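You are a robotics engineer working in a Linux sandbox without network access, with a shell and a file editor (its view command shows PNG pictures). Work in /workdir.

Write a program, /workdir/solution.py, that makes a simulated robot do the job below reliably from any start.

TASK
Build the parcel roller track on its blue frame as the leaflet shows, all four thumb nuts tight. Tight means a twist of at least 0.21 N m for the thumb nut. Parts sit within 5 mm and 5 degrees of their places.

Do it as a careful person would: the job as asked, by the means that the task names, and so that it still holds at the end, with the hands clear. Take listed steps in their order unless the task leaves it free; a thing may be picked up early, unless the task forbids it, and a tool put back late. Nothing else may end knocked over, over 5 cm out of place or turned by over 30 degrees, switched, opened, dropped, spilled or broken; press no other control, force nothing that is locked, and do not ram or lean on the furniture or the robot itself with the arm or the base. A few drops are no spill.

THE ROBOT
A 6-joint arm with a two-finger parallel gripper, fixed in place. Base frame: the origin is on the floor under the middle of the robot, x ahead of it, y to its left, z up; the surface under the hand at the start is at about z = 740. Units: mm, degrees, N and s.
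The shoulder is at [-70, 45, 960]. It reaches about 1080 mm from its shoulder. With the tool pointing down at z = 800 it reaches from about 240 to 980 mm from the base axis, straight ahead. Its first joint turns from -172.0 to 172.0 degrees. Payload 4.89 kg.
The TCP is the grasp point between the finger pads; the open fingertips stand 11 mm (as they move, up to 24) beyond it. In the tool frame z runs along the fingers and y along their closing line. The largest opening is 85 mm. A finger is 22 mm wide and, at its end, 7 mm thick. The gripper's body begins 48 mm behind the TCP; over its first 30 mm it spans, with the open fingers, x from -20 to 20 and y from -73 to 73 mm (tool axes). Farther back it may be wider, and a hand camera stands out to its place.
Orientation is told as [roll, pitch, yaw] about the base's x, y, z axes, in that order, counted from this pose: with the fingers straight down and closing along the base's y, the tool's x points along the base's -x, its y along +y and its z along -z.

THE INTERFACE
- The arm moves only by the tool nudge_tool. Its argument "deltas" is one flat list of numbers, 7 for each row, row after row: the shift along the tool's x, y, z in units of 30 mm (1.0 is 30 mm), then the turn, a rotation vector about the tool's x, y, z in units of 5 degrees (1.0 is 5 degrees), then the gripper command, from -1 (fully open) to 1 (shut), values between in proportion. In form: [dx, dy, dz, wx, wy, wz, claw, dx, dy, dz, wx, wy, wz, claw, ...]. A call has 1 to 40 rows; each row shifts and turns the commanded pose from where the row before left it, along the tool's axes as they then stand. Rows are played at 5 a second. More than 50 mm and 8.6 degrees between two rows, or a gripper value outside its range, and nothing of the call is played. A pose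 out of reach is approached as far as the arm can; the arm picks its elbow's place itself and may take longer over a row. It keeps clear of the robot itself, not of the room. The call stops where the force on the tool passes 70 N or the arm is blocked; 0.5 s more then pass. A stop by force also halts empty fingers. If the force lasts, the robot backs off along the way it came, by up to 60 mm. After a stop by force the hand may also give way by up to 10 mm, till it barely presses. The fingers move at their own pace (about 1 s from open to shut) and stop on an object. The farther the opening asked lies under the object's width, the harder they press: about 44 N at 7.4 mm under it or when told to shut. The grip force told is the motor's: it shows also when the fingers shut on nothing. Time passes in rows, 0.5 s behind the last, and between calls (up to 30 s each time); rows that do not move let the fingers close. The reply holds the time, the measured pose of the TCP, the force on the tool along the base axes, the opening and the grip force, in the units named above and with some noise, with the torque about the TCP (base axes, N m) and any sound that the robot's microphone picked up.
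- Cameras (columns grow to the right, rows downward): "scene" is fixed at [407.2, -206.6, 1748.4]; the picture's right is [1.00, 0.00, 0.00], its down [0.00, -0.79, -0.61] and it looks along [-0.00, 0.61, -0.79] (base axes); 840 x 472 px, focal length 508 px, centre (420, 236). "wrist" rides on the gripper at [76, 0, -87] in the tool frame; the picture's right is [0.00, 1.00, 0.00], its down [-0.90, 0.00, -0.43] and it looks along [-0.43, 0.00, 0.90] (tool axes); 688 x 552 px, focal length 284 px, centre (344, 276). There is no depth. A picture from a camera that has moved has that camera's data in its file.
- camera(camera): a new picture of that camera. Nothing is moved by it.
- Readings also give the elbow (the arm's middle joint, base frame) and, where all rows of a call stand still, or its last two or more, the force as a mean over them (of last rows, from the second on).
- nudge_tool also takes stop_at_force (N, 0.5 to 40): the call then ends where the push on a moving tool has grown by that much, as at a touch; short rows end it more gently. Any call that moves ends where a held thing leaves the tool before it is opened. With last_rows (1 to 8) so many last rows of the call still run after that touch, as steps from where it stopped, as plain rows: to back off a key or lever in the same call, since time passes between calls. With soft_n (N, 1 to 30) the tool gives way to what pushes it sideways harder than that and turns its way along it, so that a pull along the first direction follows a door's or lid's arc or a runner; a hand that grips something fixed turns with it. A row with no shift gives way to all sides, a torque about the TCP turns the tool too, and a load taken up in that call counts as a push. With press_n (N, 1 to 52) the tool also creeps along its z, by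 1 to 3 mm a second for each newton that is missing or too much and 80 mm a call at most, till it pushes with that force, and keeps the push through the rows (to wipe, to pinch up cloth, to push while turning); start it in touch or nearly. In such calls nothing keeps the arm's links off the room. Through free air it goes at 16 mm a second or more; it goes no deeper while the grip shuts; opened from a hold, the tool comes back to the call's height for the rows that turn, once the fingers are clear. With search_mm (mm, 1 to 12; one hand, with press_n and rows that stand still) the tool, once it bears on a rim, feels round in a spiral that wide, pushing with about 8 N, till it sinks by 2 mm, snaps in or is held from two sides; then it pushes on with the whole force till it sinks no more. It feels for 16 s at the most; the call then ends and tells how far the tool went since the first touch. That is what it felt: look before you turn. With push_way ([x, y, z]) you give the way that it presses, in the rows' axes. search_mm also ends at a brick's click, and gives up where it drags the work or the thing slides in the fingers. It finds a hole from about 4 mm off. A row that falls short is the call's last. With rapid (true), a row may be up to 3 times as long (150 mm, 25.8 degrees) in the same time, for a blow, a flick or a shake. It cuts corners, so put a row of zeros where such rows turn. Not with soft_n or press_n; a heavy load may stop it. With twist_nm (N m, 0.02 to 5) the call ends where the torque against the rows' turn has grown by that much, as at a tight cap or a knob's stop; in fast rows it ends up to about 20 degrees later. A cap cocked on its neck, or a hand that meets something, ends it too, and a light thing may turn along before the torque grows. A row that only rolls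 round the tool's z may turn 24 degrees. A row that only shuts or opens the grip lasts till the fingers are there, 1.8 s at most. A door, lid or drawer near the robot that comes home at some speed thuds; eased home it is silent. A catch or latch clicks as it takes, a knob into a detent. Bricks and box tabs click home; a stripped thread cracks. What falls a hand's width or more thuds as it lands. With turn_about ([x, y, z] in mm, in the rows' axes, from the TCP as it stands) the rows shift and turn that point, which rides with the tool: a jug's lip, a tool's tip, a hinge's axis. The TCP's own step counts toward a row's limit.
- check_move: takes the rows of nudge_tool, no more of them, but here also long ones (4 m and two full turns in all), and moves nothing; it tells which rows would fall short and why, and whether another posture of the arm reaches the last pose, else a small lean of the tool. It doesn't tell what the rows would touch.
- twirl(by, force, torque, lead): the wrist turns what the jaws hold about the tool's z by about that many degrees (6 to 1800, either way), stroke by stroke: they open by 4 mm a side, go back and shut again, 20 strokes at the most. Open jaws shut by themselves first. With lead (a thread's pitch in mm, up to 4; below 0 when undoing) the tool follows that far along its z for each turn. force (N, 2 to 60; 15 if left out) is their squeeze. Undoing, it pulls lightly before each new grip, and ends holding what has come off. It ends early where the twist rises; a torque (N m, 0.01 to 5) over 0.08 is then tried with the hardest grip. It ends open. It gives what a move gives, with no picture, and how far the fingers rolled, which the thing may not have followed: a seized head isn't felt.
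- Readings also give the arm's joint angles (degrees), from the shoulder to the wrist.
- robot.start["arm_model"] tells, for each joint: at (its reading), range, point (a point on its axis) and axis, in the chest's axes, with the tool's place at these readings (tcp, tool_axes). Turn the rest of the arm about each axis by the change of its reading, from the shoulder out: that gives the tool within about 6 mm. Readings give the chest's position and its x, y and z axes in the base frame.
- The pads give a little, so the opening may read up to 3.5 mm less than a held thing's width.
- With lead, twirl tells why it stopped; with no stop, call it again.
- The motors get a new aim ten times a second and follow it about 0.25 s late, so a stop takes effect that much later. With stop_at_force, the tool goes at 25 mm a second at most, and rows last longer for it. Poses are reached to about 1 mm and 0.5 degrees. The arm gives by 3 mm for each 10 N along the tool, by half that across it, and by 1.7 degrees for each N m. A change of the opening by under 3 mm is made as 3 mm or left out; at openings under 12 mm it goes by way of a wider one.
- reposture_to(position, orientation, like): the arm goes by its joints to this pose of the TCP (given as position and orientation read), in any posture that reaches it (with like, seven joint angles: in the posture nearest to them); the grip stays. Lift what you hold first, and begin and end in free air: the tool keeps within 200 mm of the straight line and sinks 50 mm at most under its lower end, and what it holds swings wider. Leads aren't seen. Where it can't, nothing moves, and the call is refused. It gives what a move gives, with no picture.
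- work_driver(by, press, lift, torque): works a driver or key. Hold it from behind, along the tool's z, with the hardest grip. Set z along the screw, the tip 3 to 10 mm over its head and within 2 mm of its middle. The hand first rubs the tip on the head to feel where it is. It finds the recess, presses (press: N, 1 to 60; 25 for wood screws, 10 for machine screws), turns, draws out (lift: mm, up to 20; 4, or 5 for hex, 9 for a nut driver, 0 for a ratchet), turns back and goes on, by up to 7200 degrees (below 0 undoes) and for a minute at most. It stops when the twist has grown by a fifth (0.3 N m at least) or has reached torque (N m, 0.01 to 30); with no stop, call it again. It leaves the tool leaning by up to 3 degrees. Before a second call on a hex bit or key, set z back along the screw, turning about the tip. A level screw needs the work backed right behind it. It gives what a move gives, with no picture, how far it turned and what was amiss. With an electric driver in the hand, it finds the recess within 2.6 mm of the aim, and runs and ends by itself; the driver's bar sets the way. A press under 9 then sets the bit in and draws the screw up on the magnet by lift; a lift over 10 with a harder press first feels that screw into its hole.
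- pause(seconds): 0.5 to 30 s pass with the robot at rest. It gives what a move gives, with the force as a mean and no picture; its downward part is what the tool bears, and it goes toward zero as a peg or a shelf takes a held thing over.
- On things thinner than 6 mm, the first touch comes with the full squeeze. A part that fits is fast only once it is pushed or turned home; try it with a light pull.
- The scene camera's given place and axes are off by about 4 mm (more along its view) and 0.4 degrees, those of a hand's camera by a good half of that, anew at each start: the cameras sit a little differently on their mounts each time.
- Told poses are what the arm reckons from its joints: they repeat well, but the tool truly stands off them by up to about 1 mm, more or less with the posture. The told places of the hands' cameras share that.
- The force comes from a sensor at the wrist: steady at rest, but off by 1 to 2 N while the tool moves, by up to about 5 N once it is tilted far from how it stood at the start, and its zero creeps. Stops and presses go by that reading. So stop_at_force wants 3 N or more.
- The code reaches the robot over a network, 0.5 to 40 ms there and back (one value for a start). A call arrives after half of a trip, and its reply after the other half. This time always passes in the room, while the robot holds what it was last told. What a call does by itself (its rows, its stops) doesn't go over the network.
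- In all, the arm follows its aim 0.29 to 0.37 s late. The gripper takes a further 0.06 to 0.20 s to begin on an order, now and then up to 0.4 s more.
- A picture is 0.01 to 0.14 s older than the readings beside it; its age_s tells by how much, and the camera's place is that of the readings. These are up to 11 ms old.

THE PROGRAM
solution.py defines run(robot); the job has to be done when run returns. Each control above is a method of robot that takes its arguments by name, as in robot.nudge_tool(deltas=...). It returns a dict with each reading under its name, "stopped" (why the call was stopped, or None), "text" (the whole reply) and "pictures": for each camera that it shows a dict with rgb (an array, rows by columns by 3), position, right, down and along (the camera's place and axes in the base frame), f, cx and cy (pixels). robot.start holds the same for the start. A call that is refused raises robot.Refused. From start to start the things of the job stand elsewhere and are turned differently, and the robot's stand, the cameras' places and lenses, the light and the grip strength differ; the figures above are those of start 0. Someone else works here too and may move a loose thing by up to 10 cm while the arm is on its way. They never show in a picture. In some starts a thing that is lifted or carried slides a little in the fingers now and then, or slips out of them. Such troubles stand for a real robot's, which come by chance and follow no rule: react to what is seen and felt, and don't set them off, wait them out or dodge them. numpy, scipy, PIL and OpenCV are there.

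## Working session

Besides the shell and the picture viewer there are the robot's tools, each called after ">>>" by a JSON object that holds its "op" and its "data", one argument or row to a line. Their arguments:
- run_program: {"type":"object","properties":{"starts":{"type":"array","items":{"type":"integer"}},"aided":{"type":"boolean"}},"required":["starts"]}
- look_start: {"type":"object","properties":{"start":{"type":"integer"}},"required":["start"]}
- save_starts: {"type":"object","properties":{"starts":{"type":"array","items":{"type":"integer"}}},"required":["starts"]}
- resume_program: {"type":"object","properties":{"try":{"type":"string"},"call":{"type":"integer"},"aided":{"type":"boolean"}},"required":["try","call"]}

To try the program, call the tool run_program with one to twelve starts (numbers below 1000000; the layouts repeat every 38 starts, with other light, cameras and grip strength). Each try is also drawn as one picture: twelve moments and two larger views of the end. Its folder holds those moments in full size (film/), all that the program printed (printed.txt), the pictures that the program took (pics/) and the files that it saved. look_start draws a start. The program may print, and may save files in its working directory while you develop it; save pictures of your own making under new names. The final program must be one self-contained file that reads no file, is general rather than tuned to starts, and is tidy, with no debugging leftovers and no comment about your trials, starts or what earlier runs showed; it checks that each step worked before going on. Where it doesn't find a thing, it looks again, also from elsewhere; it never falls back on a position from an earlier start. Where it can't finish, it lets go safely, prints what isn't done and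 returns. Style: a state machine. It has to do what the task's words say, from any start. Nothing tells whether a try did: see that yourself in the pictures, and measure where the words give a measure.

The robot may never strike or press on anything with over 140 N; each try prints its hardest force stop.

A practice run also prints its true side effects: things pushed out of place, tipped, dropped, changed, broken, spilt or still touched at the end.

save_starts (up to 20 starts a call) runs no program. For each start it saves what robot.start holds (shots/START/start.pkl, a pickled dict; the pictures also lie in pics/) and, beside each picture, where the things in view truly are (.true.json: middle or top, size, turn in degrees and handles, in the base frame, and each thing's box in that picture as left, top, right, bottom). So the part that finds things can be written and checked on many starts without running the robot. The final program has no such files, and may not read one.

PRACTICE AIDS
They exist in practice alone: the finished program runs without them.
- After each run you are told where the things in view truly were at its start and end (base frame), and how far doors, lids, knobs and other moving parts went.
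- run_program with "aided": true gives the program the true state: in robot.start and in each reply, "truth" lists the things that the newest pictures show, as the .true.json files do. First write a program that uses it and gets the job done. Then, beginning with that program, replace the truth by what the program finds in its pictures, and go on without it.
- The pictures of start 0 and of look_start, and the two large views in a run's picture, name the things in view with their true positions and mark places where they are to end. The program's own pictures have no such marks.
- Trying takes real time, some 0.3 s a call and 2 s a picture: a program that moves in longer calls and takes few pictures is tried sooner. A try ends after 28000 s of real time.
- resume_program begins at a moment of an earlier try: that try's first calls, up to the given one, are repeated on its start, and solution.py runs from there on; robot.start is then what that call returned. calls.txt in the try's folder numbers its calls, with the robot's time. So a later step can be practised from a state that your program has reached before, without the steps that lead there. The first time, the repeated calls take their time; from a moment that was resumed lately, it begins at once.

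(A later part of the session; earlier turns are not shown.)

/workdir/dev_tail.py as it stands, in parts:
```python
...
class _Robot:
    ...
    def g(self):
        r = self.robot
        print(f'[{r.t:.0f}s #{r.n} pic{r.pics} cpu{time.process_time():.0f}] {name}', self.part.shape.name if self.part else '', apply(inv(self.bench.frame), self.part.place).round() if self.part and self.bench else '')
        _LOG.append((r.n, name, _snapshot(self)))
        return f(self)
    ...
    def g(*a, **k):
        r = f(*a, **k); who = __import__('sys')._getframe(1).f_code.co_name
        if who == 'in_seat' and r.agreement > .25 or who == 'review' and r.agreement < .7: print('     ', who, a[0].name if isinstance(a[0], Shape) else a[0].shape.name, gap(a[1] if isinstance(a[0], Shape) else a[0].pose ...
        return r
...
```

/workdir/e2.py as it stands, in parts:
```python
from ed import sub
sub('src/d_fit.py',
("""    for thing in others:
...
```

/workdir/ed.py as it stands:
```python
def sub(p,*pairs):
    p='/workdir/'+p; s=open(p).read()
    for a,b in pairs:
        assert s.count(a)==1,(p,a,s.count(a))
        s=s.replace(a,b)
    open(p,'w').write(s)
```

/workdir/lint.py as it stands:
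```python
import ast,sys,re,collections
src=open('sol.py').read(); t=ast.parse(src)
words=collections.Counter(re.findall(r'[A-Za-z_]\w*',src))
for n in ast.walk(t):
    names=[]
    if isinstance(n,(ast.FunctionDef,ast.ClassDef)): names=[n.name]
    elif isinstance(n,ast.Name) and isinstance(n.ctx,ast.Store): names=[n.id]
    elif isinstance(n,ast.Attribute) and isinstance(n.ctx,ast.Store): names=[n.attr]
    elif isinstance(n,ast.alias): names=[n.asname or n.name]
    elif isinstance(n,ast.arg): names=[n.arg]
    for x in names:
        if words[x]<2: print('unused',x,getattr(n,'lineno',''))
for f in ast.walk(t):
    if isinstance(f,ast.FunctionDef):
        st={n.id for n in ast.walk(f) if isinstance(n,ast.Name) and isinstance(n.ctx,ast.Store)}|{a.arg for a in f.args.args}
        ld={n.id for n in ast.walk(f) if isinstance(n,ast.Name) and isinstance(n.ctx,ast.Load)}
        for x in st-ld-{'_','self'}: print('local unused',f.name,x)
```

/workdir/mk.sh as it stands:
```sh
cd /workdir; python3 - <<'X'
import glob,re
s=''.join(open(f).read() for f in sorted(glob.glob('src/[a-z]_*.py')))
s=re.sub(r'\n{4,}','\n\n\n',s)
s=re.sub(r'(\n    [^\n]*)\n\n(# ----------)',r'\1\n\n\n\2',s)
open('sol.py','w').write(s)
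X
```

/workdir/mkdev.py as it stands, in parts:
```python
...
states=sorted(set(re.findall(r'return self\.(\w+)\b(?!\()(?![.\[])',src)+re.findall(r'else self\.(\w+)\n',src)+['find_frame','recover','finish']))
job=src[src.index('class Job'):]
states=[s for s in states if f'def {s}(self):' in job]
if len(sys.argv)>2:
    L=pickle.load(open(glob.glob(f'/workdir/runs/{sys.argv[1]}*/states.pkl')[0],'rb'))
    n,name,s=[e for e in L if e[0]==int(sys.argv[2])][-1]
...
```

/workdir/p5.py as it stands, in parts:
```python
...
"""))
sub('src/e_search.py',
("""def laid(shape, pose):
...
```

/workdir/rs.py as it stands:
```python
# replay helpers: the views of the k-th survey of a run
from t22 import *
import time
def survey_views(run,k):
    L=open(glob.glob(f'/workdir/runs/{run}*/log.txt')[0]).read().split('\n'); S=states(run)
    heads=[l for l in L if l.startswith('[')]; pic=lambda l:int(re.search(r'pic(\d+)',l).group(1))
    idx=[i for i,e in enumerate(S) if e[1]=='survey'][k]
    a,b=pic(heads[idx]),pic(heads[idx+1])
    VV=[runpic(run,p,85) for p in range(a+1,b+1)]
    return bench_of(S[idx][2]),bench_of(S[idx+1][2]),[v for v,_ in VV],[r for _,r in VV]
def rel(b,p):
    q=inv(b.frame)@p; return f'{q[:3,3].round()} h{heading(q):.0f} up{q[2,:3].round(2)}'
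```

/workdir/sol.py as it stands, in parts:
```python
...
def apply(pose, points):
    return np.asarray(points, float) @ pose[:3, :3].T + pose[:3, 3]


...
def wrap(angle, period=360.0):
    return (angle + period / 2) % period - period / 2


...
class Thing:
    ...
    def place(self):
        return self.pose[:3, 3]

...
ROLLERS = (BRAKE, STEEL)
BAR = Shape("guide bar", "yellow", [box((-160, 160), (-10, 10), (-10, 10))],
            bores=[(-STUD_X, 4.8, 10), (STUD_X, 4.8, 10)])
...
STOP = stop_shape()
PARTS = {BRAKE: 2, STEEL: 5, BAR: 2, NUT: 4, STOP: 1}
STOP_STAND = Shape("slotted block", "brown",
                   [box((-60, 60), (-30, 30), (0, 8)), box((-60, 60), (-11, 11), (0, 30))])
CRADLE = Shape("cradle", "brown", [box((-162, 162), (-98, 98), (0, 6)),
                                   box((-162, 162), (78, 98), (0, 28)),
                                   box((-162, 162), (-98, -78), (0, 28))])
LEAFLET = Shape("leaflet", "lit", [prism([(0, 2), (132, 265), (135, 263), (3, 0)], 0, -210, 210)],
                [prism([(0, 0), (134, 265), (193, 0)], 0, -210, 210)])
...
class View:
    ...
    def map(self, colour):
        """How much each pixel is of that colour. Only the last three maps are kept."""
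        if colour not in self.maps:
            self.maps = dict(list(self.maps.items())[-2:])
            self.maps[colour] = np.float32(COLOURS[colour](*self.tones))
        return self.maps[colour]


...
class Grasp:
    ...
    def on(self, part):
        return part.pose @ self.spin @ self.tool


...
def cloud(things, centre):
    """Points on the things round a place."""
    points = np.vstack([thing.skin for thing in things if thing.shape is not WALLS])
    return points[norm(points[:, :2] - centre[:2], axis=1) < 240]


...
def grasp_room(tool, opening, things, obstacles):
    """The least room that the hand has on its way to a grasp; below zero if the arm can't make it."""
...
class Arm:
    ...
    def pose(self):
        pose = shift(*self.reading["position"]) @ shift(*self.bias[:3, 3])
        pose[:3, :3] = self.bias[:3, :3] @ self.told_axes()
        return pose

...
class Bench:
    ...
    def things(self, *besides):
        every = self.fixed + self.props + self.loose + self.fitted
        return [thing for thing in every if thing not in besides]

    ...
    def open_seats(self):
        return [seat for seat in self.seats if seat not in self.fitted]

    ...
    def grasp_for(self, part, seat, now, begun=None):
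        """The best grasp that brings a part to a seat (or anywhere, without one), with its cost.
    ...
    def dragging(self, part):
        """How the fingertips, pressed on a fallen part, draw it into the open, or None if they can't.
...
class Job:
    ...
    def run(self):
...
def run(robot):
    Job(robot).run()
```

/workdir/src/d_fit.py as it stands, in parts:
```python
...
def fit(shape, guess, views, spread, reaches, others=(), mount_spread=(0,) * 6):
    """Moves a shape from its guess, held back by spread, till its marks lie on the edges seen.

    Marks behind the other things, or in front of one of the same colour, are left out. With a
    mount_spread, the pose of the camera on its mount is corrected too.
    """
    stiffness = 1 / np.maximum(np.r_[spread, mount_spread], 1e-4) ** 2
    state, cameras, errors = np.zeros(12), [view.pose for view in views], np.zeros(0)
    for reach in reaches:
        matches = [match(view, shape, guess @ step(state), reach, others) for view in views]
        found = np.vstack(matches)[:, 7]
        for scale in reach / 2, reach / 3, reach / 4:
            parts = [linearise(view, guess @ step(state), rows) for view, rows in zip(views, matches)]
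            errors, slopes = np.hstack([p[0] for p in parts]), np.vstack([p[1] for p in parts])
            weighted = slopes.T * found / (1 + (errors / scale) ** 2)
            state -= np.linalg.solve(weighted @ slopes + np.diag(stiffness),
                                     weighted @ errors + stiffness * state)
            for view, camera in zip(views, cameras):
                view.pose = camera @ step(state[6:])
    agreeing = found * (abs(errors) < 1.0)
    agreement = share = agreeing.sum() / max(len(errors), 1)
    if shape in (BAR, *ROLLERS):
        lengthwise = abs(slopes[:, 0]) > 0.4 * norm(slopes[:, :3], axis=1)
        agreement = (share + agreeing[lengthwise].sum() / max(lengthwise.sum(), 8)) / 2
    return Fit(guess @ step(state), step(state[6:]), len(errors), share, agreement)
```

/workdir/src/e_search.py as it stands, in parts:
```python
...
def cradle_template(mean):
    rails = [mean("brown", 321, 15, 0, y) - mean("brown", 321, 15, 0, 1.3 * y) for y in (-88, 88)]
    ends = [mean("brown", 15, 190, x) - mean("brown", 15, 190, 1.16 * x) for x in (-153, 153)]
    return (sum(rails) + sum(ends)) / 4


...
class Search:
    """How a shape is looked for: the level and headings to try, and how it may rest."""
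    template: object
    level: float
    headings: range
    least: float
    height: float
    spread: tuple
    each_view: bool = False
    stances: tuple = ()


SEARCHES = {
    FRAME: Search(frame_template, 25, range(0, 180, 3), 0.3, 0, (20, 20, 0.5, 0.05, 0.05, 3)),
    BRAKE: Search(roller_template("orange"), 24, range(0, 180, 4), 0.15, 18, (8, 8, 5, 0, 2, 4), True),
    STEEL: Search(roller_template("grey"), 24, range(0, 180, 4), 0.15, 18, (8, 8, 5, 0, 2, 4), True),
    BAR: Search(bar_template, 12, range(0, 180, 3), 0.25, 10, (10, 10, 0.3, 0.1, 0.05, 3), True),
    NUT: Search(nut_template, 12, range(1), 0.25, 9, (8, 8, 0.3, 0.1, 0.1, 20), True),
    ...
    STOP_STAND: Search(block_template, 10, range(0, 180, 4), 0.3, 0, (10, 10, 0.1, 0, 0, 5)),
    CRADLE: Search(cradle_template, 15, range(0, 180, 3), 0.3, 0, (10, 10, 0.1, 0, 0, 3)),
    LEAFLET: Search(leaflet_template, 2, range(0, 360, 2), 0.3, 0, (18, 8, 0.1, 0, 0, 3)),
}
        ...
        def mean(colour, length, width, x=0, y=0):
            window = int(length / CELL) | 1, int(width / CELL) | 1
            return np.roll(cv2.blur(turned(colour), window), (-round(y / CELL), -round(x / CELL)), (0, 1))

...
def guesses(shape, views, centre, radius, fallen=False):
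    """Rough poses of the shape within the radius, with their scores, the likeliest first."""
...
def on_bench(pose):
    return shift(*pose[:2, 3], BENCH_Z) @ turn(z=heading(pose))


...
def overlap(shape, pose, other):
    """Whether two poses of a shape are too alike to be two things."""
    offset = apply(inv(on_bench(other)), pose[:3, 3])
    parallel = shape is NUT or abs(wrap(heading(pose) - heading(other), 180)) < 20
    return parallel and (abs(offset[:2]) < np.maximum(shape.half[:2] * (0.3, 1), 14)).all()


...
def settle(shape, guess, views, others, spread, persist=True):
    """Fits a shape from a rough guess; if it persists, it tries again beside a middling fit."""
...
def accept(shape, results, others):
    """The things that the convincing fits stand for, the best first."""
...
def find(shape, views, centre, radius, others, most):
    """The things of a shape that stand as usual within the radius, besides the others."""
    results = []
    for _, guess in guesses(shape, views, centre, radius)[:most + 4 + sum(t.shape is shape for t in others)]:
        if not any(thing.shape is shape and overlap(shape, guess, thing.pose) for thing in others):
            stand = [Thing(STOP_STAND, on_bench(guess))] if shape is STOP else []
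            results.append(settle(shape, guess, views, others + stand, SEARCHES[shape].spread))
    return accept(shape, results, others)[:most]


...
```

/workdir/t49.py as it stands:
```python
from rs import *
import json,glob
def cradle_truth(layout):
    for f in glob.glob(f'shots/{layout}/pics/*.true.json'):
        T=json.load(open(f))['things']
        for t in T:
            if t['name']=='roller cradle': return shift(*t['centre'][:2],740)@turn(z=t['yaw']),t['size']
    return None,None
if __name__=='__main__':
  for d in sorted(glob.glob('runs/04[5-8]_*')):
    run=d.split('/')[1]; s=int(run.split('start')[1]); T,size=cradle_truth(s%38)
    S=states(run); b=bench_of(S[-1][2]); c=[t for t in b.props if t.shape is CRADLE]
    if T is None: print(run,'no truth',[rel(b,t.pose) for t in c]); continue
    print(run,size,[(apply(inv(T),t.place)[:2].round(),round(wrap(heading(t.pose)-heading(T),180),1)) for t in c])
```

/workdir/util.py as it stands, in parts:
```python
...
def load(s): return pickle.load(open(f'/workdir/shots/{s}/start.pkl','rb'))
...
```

View /workdir/v/s.png

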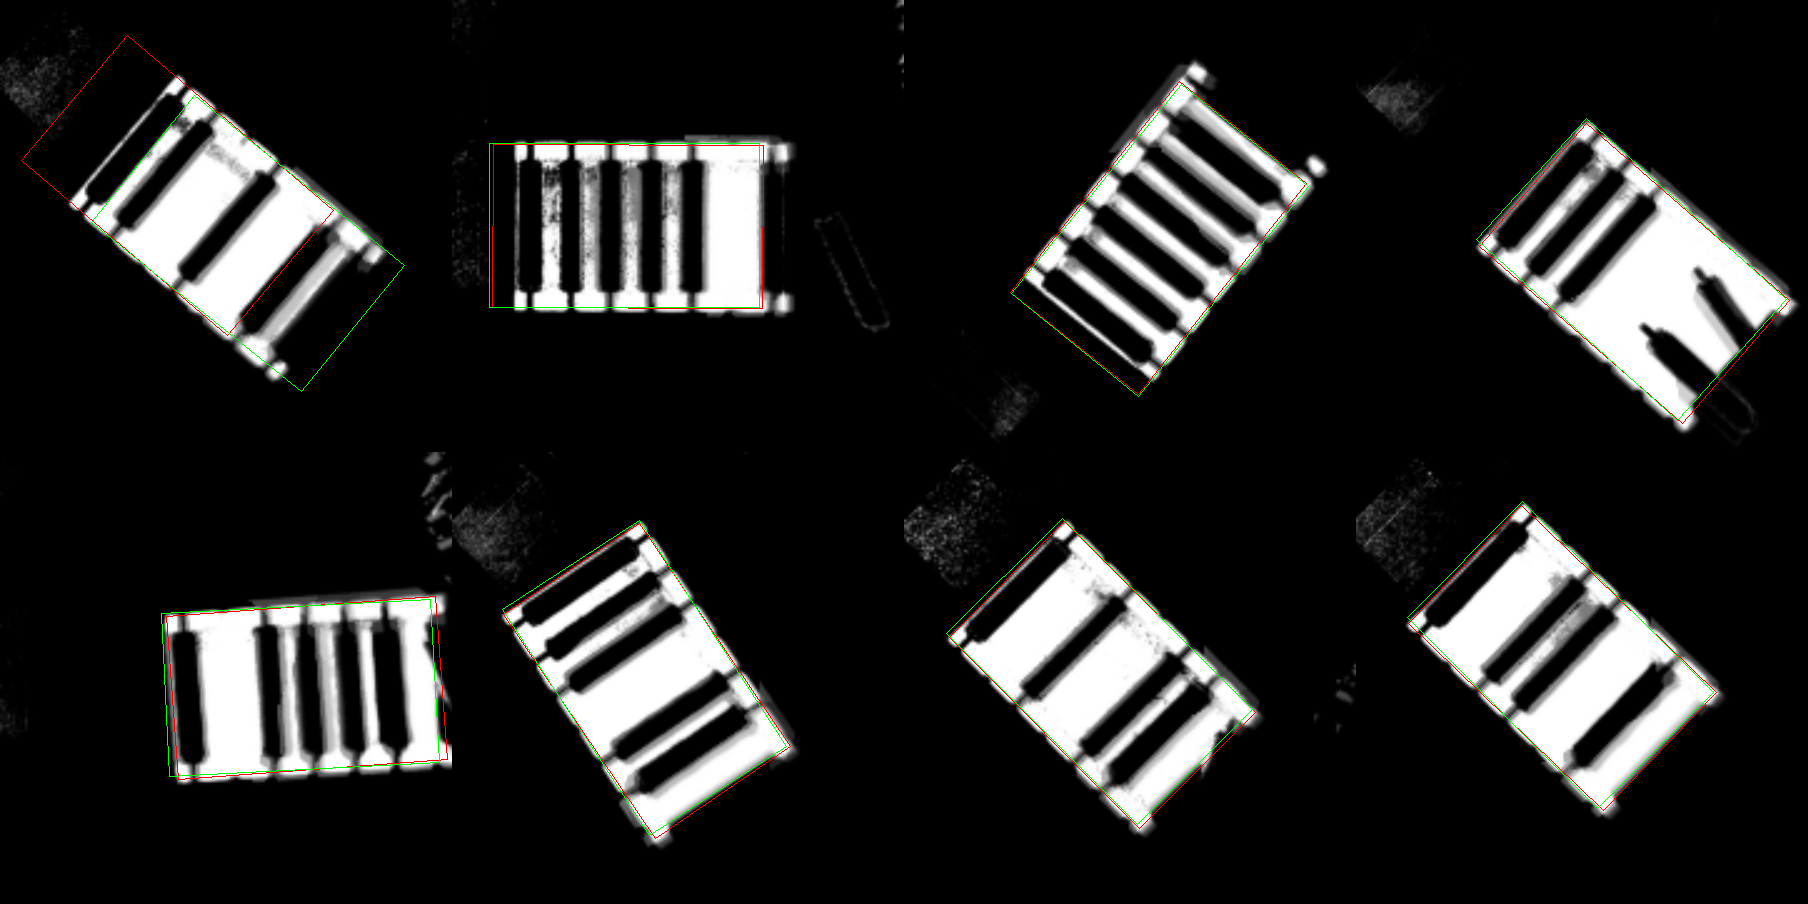

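```bash
cd /workdir; python3 - <<'X'
from ed import sub
sub('src/e_search.py',('''    ends = [mean("brown", 15, 190, x) - mean("brown", 15, 190, 1.16 * x) for x in (-153, 153)]
    return (sum(rails) + sum(ends)) / 4
''','''    ends = [mean("brown", 15, 15, x, y) - mean("brown", 45, 15, 1.26 * x, y)
            for x in (-153, 153) for y in (-88, 88)]
    return sum(rails) / 3 + sum(ends) / 12
'''))
sub('src/d_fit.py',("if shape in (BAR, *ROLLERS):","if shape in (BAR, CRADLE, *ROLLERS):"))
X
sh mk.sh; cat > t51.py <<'X'
from rs import *
from t49 import cradle_truth
import glob
from multiprocessing import Pool
def one(run):
    s=int(run.split('start')[1]); T,_=cradle_truth(s%38)
    b0,b,V,R=survey_views(run,0)
    others=[t for t in b.things() if t.shape is not CRADLE and t.shape not in PARTS and t.shape is not STOP_STAND]
    c=apply(b.frame,(0,100,0))
    G=guesses(CRADLE,V,c,680)[:5]
    F=[settle(CRADLE,g,V,others,SEARCHES[CRADLE].spread) for _,g in G]
    f=accept(CRADLE,F,others)[:1]
    rollers=[t for t in b.loose if t.shape in ROLLERS and abs(t.place[2]-763)<2.5]
    ref=f[0].pose if f else G[0][1]
    slots=[round(apply(inv(ref),t.place)[0]/48,2) for t in rollers]
    return run,'truth',None if T is None else apply(inv(T),ref[:3,3])[:2].round(),bool(f),[(round(float(s),2),round(apply(inv(ref),g[:3,3])[0]),round(apply(inv(ref),r.pose[:3,3])[0]),round(float(r.agreement),2)) for (s,g),r in zip(G,F)][:4],sorted(map(float,slots))[::max(1,len(slots)-1)]
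with Pool(2) as p:
    for r in p.imap(one,[d.split('/')[1] for d in sorted(glob.glob('runs/04[5-8]_*'))]): print(*r,flush=True)
X
time python3 t51.py
```

```text
045_start228 truth [1. 0.] True [(0.85, -1, 0, 0.92), (0.51, 64, 65, 0.35), (0.51, 66, 65, 0.11), (0.48, 79, 76, 0.27)] [-2.99, 2.0]
045_start229 truth None True [(0.82, 5, 0, 0.6), (0.48, -76, -76, 0.44), (0.45, 77, 76, 0.27), (0.38, 128, 126, 0.24)] [-2.0, 2.98]
045_start230 truth [-0. -0.] True [(0.84, 0, 0, 0.85), (0.45, 55, 52, 0.21), (0.45, 64, 65, 0.21), (0.45, 67, 65, 0.16)] [-2.98, 2.0]
045_start231 truth None True [(0.89, -1, 0, 0.91), (0.5, 82, 85, 0.29), (0.39, -124, -120, 0.37), (0.36, 59, 60, 0.19)] [-2.99, 1.0]
045_start232 truth None True [(0.86, 0, 0, 0.85), (0.49, -63, -65, 0.24), (0.49, -64, -65, 0.19), (0.48, -72, -74, 0.35)] [-1.0, 2.98]
045_start233 truth [-1.  1.] True [(0.85, 2, 0, 0.9), (0.48, -79, -74, 0.35), (0.47, 80, 74, 0.49), (0.36, -58, -58, 0.13)] [-2.0, 2.99]
045_start234 truth None True [(0.83, -2, 0, 0.81), (0.48, 79, 84, 0.28), (0.47, 66, 62, 0.25), (0.46, 62, 63, 0.16)] [-2.99, 1.0]
045_start235 truth None True [(0.84, 0, 0, 0.83), (0.48, -77, -77, 0.33), (0.47, -64, -64, 0.23), (0.47, -64, -64, 0.27)] [-2.0, 2.99]
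045_start236 truth None True [(0.89, 1, 0, 0.89), (0.47, 76, 76, 0.46), (0.42, 19, 18, 0.26), (0.41, 19, 18, 0.2)] [-2.0, 2.99]
045_start237 truth None True [(0.9, 0, 0, 0.93), (0.53, 61, 64, 0.39), (0.53, 60, 64, 0.33), (0.51, -62, -61, 0.23)] [-2.0, 1.99]
046_start238 truth None True [(0.89, -3, 0, 0.7), (0.51, 78, 82, 0.4), (0.43, 133, 133, 0.34), (0.42, 65, 69, 0.25)] [-2.99, -1.0]
046_start239 truth None True [(0.84, 0, 0, 0.93), (0.49, -63, -65, 0.21), (0.49, -63, -65, 0.14), (0.46, -72, -74, 0.33)] [-2.0, 2.99]
046_start240 truth [1. 0.] True [(0.76, 1, 0, 0.56), (0.48, 70, 73, 0.33), (0.46, 27, 22, 0.25), (0.45, 26, 21, 0.29)] [-2.99, 2.99]
046_start241 truth None True [(0.89, -1, 0, 0.92), (0.48, -76, -76, 0.45), (0.42, -18, -20, 0.21), (0.41, -19, -17, 0.25)] [-2.99, 2.0]
046_start242 truth [-1.  0.] True [(0.85, -1, 0, 0.81), (0.47, 77, 80, 0.35), (0.45, -73, -77, 0.43), (0.38, -124, -122, 0.38)] [-2.99, 1.99]
046_start243 truth None False [(0.76, 0, -2, 0.55), (0.46, 75, 72, 0.35), (0.38, 21, 21, 0.2), (0.38, 21, 19, 0.25)] [-3.02, 2.95]
046_start244 truth [-0. -1.] True [(0.85, 0, 0, 0.79), (0.48, 72, 77, 0.34), (0.45, 64, 64, 0.25), (0.45, 67, 64, 0.27)] [-2.98, 1.0]
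046_start245 truth None True [(0.84, 1, 0, 0.88), (0.49, 64, 65, 0.23), (0.49, 63, 65, 0.31), (0.45, 76, 78, 0.33)] [-2.99, 1.99]
046_start246 truth [-0.  1.] True [(0.87, -2, 0, 0.93), (0.54, 65, 64, 0.22), (0.54, 64, 63, 0.34), (0.46, 79, 73, 0.35)] [-2.99, 1.99]
046_start247 truth [-0.  1.] True [(0.74, -4, 0, 0.6), (0.44, 71, 74, 0.47), (0.43, -76, -79, 0.31), (0.37, 122, 123, 0.35)] [-2.98, 2.99]
047_start248 truth None True [(0.88, -2, 0, 0.81), (0.5, 64, 63, 0.21), (0.49, 64, 62, 0.3), (0.48, -77, -76, 0.45)] [-2.99, 2.0]
047_start249 truth None True [(0.81, 1, 0, 0.82), (0.46, -63, -61, 0.26), (0.46, 76, 76, 0.44), (0.45, -71, -74, 0.28)] [-2.01, 2.99]
047_start250 truth None True [(0.8, 1, 0, 0.59), (0.48, -74, -71, 0.38), (0.48, 70, 73, 0.35), (0.46, -26, -31, 0.32)] [-2.99, 2.99]
047_start251 truth None True [(0.84, 0, 0, 0.75), (0.48, 78, 79, 0.3), (0.47, 64, 65, 0.21), (0.47, 67, 65, 0.24)] [-2.97, 2.0]
047_start252 truth [-0. -0.] True [(0.86, 0, 0, 0.94), (0.48, 78, 73, 0.31), (0.46, -75, -76, 0.42), (0.38, -126, -125, 0.42)] [-2.98, 2.0]
047_start253 truth None True [(0.87, -2, 0, 0.78), (0.51, -22, -31, 0.29), (0.51, -24, -31, 0.25), (0.48, -77, -77, 0.48)] [-3.0, 2.0]
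047_start254 truth None True [(0.8, 5, 0, 0.64), (0.49, -61, -63, 0.36), (0.48, -63, -63, 0.28), (0.45, 83, 85, 0.24)] [-1.99, 2.99]
047_start255 truth [0. 1.] True [(0.79, -1, 0, 0.55), (0.46, 77, 77, 0.48), (0.46, -70, -73, 0.34), (0.4, 130, 120, 0.35)] [-3.0, 3.0]
047_start256 truth [ 0. -0.] True [(0.91, 2, 0, 0.77), (0.5, -57, -64, 0.26), (0.48, -59, -64, 0.32), (0.48, 77, 77, 0.3)] [-1.99, 1.01]
047_start257 truth None True [(0.82, -3, 0, 0.79), (0.48, 65, 73, 0.35), (0.48, 62, 65, 0.22), (0.45, 79, 73, 0.35)] [-2.99, 2.0]
048_start258 truth None True [(0.75, 0, 0, 0.64), (0.45, -75, -73, 0.46), (0.43, 80, 78, 0.34), (0.37, -124, -124, 0.44)] [-2.99, 2.99]
048_start259 truth [-1. -0.] True [(0.77, -1, 0, 0.58), (0.46, 80, 83, 0.23), (0.38, 20, 20, 0.26), (0.38, 21, 20, 0.23)] [-2.99, 2.99]
048_start260 truth [ 1. -0.] False [(0.77, 0, -1, 0.55), (0.48, -74, -76, 0.44), (0.47, 79, 73, 0.34), (0.44, -27, -29, 0.28)] [-3.02, 2.95]
048_start261 truth [-1. -1.] True [(0.86, -2, 0, 0.87), (0.48, 73, 76, 0.32), (0.48, 64, 65, 0.18), (0.48, 63, 65, 0.23)] [-2.99, 1.01]
048_start262 truth None True [(0.83, 2, 0, 0.72), (0.45, 74, 76, 0.46), (0.43, -66, -71, 0.42), (0.43, 16, 19, 0.27)] [-1.99, 2.99]
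048_start263 truth None True [(0.88, -1, 0, 0.93), (0.52, 60, 64, 0.34), (0.52, 63, 64, 0.38), (0.48, -66, -65, 0.22)] [-2.0, 1.99]
048_start264 truth [-1. -1.] True [(0.9, 4, 0, 0.77), (0.49, 65, 64, 0.21), (0.49, 63, 64, 0.39), (0.48, -74, -76, 0.45)] [-1.99, 2.0]
048_start265 truth None True [(0.84, -1, 0, 0.86), (0.52, 63, 63, 0.21), (0.52, 66, 63, 0.32), (0.48, 80, 85, 0.3)] [-2.99, 2.0]
048_start266 truth [-1.  0.] True [(0.86, 0, 0, 0.91), (0.51, 64, 65, 0.15), (0.51, 62, 65, 0.33), (0.48, 72, 74, 0.29)] [-2.98, 2.0]
048_start267 truth None True [(0.8, 5, 0, 0.6), (0.47, -76, -76, 0.49), (0.44, 80, 76, 0.27), (0.36, 132, 126, 0.23)] [-1.99, 2.99]
real	1m8.432s
user	1m47.368s
sys	0m2.108s
```

```bash
cd /workdir; python3 - <<'X'
from ed import sub
sub('src/d_fit.py',("if shape in (BAR, CRADLE, *ROLLERS):","if shape in (BAR, *ROLLERS):"))
sub('src/e_search.py',('''    """How a shape is looked for: the level and headings to try, and how it may rest."""
''','''    """How a shape is looked for: the level and headings to try, how it may rest, and the spare guesses."""
'''),('''    stances: tuple = ()
''','''    stances: tuple = ()
    spare: int = 4
'''),('''0.3, 0, (10, 10, 0.1, 0, 0, 3)),
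    LEAFLET''','''0.3, 0, (10, 10, 0.1, 0, 0, 3), spare=0),
    LEAFLET'''),('''    results = []
    for _, guess in guesses(shape, views, centre, radius)[:most + 4 + sum(t.shape is shape for t in others)]:
        if not any(thing.shape is shape and overlap(shape, guess, thing.pose) for thing in others):
            stand = [Thing(STOP_STAND, on_bench(guess))] if shape is STOP else []
            results.append(settle(shape, guess, views, others + stand, SEARCHES[shape].spread))
''','''    search, known, results = SEARCHES[shape], [thing for thing in others if thing.shape is shape], []
    for _, guess in guesses(shape, views, centre, radius)[:most + len(known) + search.spare]:
        if not any(overlap(shape, guess, thing.pose) for thing in known):
            stand = [Thing(STOP_STAND, on_bench(guess))] if shape is STOP else []
            results.append(settle(shape, guess, views, others + stand, search.spread))
'''))
X
sh mk.sh; python3 lint.py; cat > t52.py <<'X'
from rs import *
from t49 import cradle_truth
import glob
from multiprocessing import Pool
def one(run):
    b0,b,V,R=survey_views(run,0)
    others=[t for t in b.things() if t.shape is not CRADLE and t.shape not in PARTS and t.shape is not STOP_STAND]
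    f=find(CRADLE,V,apply(b.frame,(0,100,0)),680,others,1)
    rollers=[t for t in b.loose if t.shape in ROLLERS and abs(t.place[2]-763)<2.5]
    if not f: return run,'NONE'
    return run,max(abs(wrap(apply(inv(f[0].pose),t.place)[0],48)) for t in rollers).round(1)
with Pool(2) as p:
    print([r[1] if isinstance(r[1],str) else float(r[1]) for r in p.imap(one,[d.split('/')[1] for d in sorted(glob.glob('runs/04[5-8]_*'))])])
run='048_start260'
b0,b,V,R=survey_views(run,0)
c=find(CRADLE,V,apply(b.frame,(0,100,0)),680,b.fixed,1)[0]
b0,b,V,R=survey_views(run,2)
b.props=[t for t in b.props if t.shape is not CRADLE]+[c]
part=[t for t in b.loose if t.fallen][0]; print(rel(b,part.pose),rel(b,c.pose))
now=V[-1].tool
for seat in b.open_seats()[0],None:
    t=time.time(); g,cost=b.grasp_for(part,seat,now); print(cost,time.time()-t)
    if g: print(rel(b,g.on(part)),g.opening,g.slack,grasp_room(g.on(part),g.opening,b.things(part),cloud(b.things(part),part.place)))
d=b.dragging(part); print(d and [rel(b,x) for x in d])
X
time python3 t52.py
```

```text
[0.7, 0.8, 1.1, 0.6, 0.8, 0.7, 0.7, 0.6, 0.6, 0.6, 0.4, 0.5, 0.5, 0.6, 0.7, 0.7, 0.8, 0.6, 0.7, 0.8, 0.7, 0.6, 0.6, 1.3, 0.8, 0.3, 0.6, 0.3, 0.7, 0.5, 0.6, 0.6, 0.9, 0.7, 0.6, 0.7, 0.6, 0.5, 0.8, 0.4]Traceback (most recent call last):
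  File "/workdir/t52.py", line 19, in <module>
    part=[t for t in b.loose if t.fallen][0]; print(rel(b,part.pose),rel(b,c.pose))
         ~~~~~~~~~~~~~~~~~~~~~~~~~~~~~~~~^^^
IndexError: list index out of range

real	0m36.890s
user	0m51.445s
sys	0m1.186s
```

```bash
cd /workdir; cat > t53.py <<'X'
from rs import *
run='048_start260'
b0,b,V,R=survey_views(run,0)
c=find(CRADLE,V,apply(b.frame,(0,100,0)),680,b.fixed,1)[0]
b0,b,V,R=survey_views(run,2)
b.props=[t for t in b.props if t.shape is not CRADLE]+[c]
for t in b.loose: print(t.shape.name,rel(b,t.pose),t.fallen)
part=min(b.loose,key=lambda t:norm(apply(inv(b.frame),t.place)-(-218,43,14))); part.fallen=True; print(rel(b,part.pose),rel(b,c.pose))
now=V[-1].tool
for seat in b.open_seats()[0],None:
    t=time.time(); g,cost=b.grasp_for(part,seat,now); print(cost,time.time()-t)
    if g: print(rel(b,g.on(part)),g.opening,g.slack,grasp_room(g.on(part),g.opening,b.things(part),cloud(b.things(part),part.place)))
d=b.dragging(part); print(d and [rel(b,x) for x in d])
X
python3 t53.py; cat mkdev.py; grep -n "def bench_of" -A14 t22.py
```

```text
end stop [401. 134.  51.] h126 up[-0.  0.  1.] False
thumb nut [442. -78.  10.] h36 up[-0. -0.  1.] False
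thumb nut [502. -99.  10.] h55 up[-0. -0.  1.] False
thumb nut [488.  -7.   9.] h27 up[-0. -0.  1.] False
thumb nut [ 128. -141.   10.] h59 up[-0. -0.  1.] False
guide bar [247. -18.  11.] h93 up[-0. -0.  1.] False
guide bar [303. -19.  11.] h86 up[-0. -0.  1.] False
steel roller [ -74. -152.   14.] h-172 up[-0.  0.  1.] False
steel roller [-40. 137.  14.] h178 up[-0.  0.  1.] False
steel roller [-218.   43.   14.] h90 up[-0. -0.  1.] False
[-218.   43.   14.] h90 up[-0. -0.  1.] [-341.   -1.    0.] h85 up[-0. -0.  1.]
30.229189701892288 5.999296188354492
[-212.  -13.   34.] h-90 up[ 0.    0.28 -0.96] 34 2.5 1.496565209373216
29.10061942633221 5.830065011978149
[-211.  -13.   40.] h-90 up[ 0.    0.28 -0.96] 34 2.5 2.2349629791628303
None
# usage: mkdev.py [run_dir call_number [state]]  -> solution.py with logging (and a restored state for resume_program)
import sys,glob,pickle,re,os
os.system('sh /workdir/mk.sh')
src=open('/workdir/sol.py').read(); res=None
states=sorted(set(re.findall(r'return self\.(\w+)\b(?!\()(?![.\[])',src)+re.findall(r'else self\.(\w+)\n',src)+['find_frame','recover','finish']))
job=src[src.index('class Job'):]
states=[s for s in states if f'def {s}(self):' in job]
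if len(sys.argv)>2:
    L=pickle.load(open(glob.glob(f'/workdir/runs/{sys.argv[1]}*/states.pkl')[0],'rb'))
    n,name,s=[e for e in L if e[0]==int(sys.argv[2])][-1]
    res=(n,sys.argv[3] if len(sys.argv)>3 else name,pickle.dumps(s))
extra=open('/workdir/dev_extra.py').read() if os.path.exists('/workdir/dev_extra.py') else ''
open('/workdir/solution.py','w').write(src+'\n'+extra+f'\n_STATES={states!r}\n_RESUME={res!r}\n'+open('/workdir/dev_tail.py').read())
print(states,res and res[:2])
5:def bench_of(s):
6-    b=Bench(s['frame']); T=lambda ts:[Thing(SH[n],p) for n,p in ts]
7-    b.props,b.loose,b.fitted=T(s['props']),T(s['loose']),[b.seats[i] for i in s['fitted']]; return b
8-def events(run,name):
9-    L=open(glob.glob(f'/workdir/runs/{run}*/log.txt')[0]).read().split('\n'); S=states(run); out=[]
10-    heads=[i for i,l in enumerate(L) if l.startswith('[')]
11-    for (n,nm,s),i,j in zip(S,heads,heads[1:]+[len(L)]):
12-        if nm==name: out.append((int(re.search(r'pic(\d+)',L[i]).group(1)),s,L[i:j]))
13-    return out
14-if __name__=='__main__':
15-  ims=[]
16-  for run,shape in [('016_start76',STEEL),('016_start76',BAR),('016_start79',STEEL),('016_start88',STEEL),('016_start103',BAR),('016_start109',BAR)]:
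17-    for pic,s,lines in events(run,'check'):
18-        b=bench_of(s); seat=b.seats[s['seat']]
19-        if any(l.startswith('check') for l in lines) and seat.shape is shape:
```

```bash
cd /workdir; python3 - <<'X'
import pickle,os,shutil
os.makedirs('runs/x260',exist_ok=True)
L=pickle.load(open('runs/048_start260/states.pkl','rb'))
for n,name,s in L:
    if s and 'props' in s: s['props']=[p for p in s['props'] if p[0]!='cradle']
pickle.dump(L,open('runs/x260/states.pkl','wb'))
print([(n,name) for n,name,s in L if 168<n<175])
X
python3 mkdev.py x260 171; sed -n 168,174p runs/048_start260/calls.txt | cut -c1-150
```

```text
[(169, 'carry'), (170, 'recover'), (171, 'survey')]
['approach', 'calibrate', 'carry', 'check', 'choose', 'drag', 'find_frame', 'finish', 'lift', 'park', 'recover', 'set_in', 'start_thread', 'survey', 'take', 'tighten'] (171, 'survey')
168 307.1 s nudge_tool
169 307.1 s camera
170 310.0 s nudge_tool
171 311.4 s nudge_tool
172 313.3 s nudge_tool
173 313.3 s camera
174 316.5 s nudge_tool
```

>>> {"op": "resume_program", "data": {
  "try": "048_start260",
  "call": 171
}}

```text
start 260: the program ran to its end; ended at 1456 s after 315 calls; force stops 0; side effects: none; picture: runs/049_start260/film.png
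truly, at the start (base frame, mm): steel roller middle [232.0, 803.0, 763.0], turned 40.0 degrees; steel roller middle [49.0, 648.0, 763.0], turned 40.0 degrees; steel roller middle [122.0, 710.0, 763.0], turned 40.0 degrees; brake roller middle [195.0, 772.0, 763.0], turned 40.0 degrees; steel roller middle [333.0, 500.0, 754.0], turned -138.0 degrees; steel roller middle [204.0, 414.0, 754.0], turned 53.0 degrees; brake roller middle [13.0, 618.0, 763.0], turned 40.0 degrees; guide bar middle [526.0, 283.0, 750.0], turned 48.0 degrees; guide bar middle [566.0, 242.0, 750.0], turned 41.0 degrees; end stop middle [743.0, 281.0, 790.0], turned -8.0 degrees; thumb nut middle [622.0, 103.0, 749.0], turned -167.0 degrees; thumb nut middle [705.0, 120.0, 749.0], turned 4.0 degrees; thumb nut middle [650.0, 45.0, 749.0], turned 34.0 degrees; thumb nut middle [355.0, 280.0, 749.0], turned -143.0 degrees; roller cradle middle [122.0, 710.0, 754.0], turned 40.0 degrees
truly, at the end (base frame, mm): steel roller middle [332.0, 503.0, 775.0], turned -45.0 degrees; steel roller middle [267.0, 568.0, 775.0], turned -45.0 degrees; steel roller middle [299.0, 536.0, 775.0], turned -45.0 degrees; brake roller middle [364.0, 470.0, 775.0], turned -45.0 degrees; steel roller middle [429.0, 405.0, 775.0], turned 135.0 degrees; steel roller middle [396.0, 437.0, 775.0], turned 135.0 degrees; brake roller middle [462.0, 373.0, 775.0], turned -45.0 degrees; guide bar middle [302.0, 408.0, 795.0], turned 135.0 degrees; guide bar middle [427.0, 532.0, 795.0], turned 135.0 degrees; end stop middle [487.0, 346.0, 794.0], turned -45.0 degrees; thumb nut middle [345.0, 614.0, 814.0], turned -134.0 degrees; thumb nut middle [221.0, 489.0, 814.0], turned 90.0 degrees; thumb nut middle [508.0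, 451.0, 814.0], turned 91.0 degrees; thumb nut middle [383.0, 327.0, 814.0], turned -138.0 degrees; leaflet middle [652.0, 624.0, 873.0], turned -59.0 degrees; roller cradle middle [122.0, 711.0, 754.0], turned 40.0 degrees
carry: stopped in row 12: the held thing left the tool; the commanded pose is now 
carry: stopped in row 12: the held thing left the tool; the commanded pose is now 
The track is built and its four thumb nuts are tight.
END sim 1456s real 843s cpu 86 calls 486 pics 100
```

```bash
cd /workdir; cp sol.py keep/sol_049.py; (echo "_SIM_LIMIT = 2200; _P = {'brake roller':.3,'steel roller':.25,'guide bar':.5,'thumb nut':.35,'end stop':.8}"; cat drop_extra.py) > dev_extra.py; cat drop_extra.py; python3 mkdev.py
```

```text
# ---- test harness: drops held parts at random; skips the long tightening
_MISHAPS = 99
_DROP = dict(p=globals().get('_P', {'brake roller': .5, 'steel roller': .4, 'guide bar': .7, 'thumb nut': .7, 'end stop': 1}), most=globals().get('_MOST', 1))
_play, _run0 = Arm.play, Job.run
def _jr(self):
    self.arm.job = self; self.rng = np.random.default_rng(int(abs(self.arm.pose[:3, 3]).sum() * 10 + self.arm.white.sum() * 100) + globals().get('_SEED', 0)); self.countdown = None; self.dropped = 0; self.stuck = 0
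    _run0(self)
Job.run = _jr
_lift = Job.lift
def lift(self):
    nxt = _lift(self)
    self.countdown = int(self.rng.integers(1, 12)) if self.dropped < _DROP['most'] and self.rng.random() < _DROP['p'][self.part.shape.name] else None
    return nxt
Job.lift = lift
def _pl(self, poses, **o):
    j = getattr(self, 'job', None)
    if j and j.in_hand is not None and j.countdown is not None and not o:
        if j.countdown < len(poses):
            k, j.countdown = j.countdown, None; j.dropped += 1
            chunk, deltas = poses[:min(k + 3, 40)], []
            opened = float(1 - 2 * (min(85, width(j.part.shape, j.in_hand) + 30)) / 85)
            for i, (a, b) in enumerate(zip([self.aim, *chunk], chunk)): deltas += [*gap(a, b) / (30, 30, 30, 5, 5, 5), self.claw if i < k else opened]
            deltas += [0] * 6 + [opened] + [0] * 6 + [opened]
            self.reading = self.robot.nudge_tool(deltas=[float(v) for v in deltas[:280]]); self.aim = self.pose; self.claw = opened
            return 'DROP: the held thing left the tool'
        j.countdown -= len(poses)
    return _play(self, poses, **o)
Arm.play = _pl
_si, _ck, _rc = Job.set_in, Job.check, Job.recover
def set_in(self): self.countdown = None; return _si(self)
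def check(self):
    self.stuck = 0; self.dropped = 9 * (self.part.shape is STOP)
    if self.part.shape is NUT and not globals().get('_TIGHTEN'):
        self.back_off(); self.bench.loose.remove(self.part); self.bench.fitted.append(self.seat); return self.choose
    return _ck(self)
def recover(self):
    self.countdown = None; self.stuck += 1
    return self.finish if self.stuck > 3 else _rc(self)
Job.set_in, Job.check, Job.recover = set_in, check, recover
if not globals().get('_TIGHTEN'):
    def tighten(self): self.arm.grip(41); return self.check
    Job.tighten = tighten
['approach', 'calibrate', 'carry', 'check', 'choose', 'drag', 'find_frame', 'finish', 'lift', 'park', 'recover', 'set_in', 'start_thread', 'survey', 'take', 'tighten'] None
```

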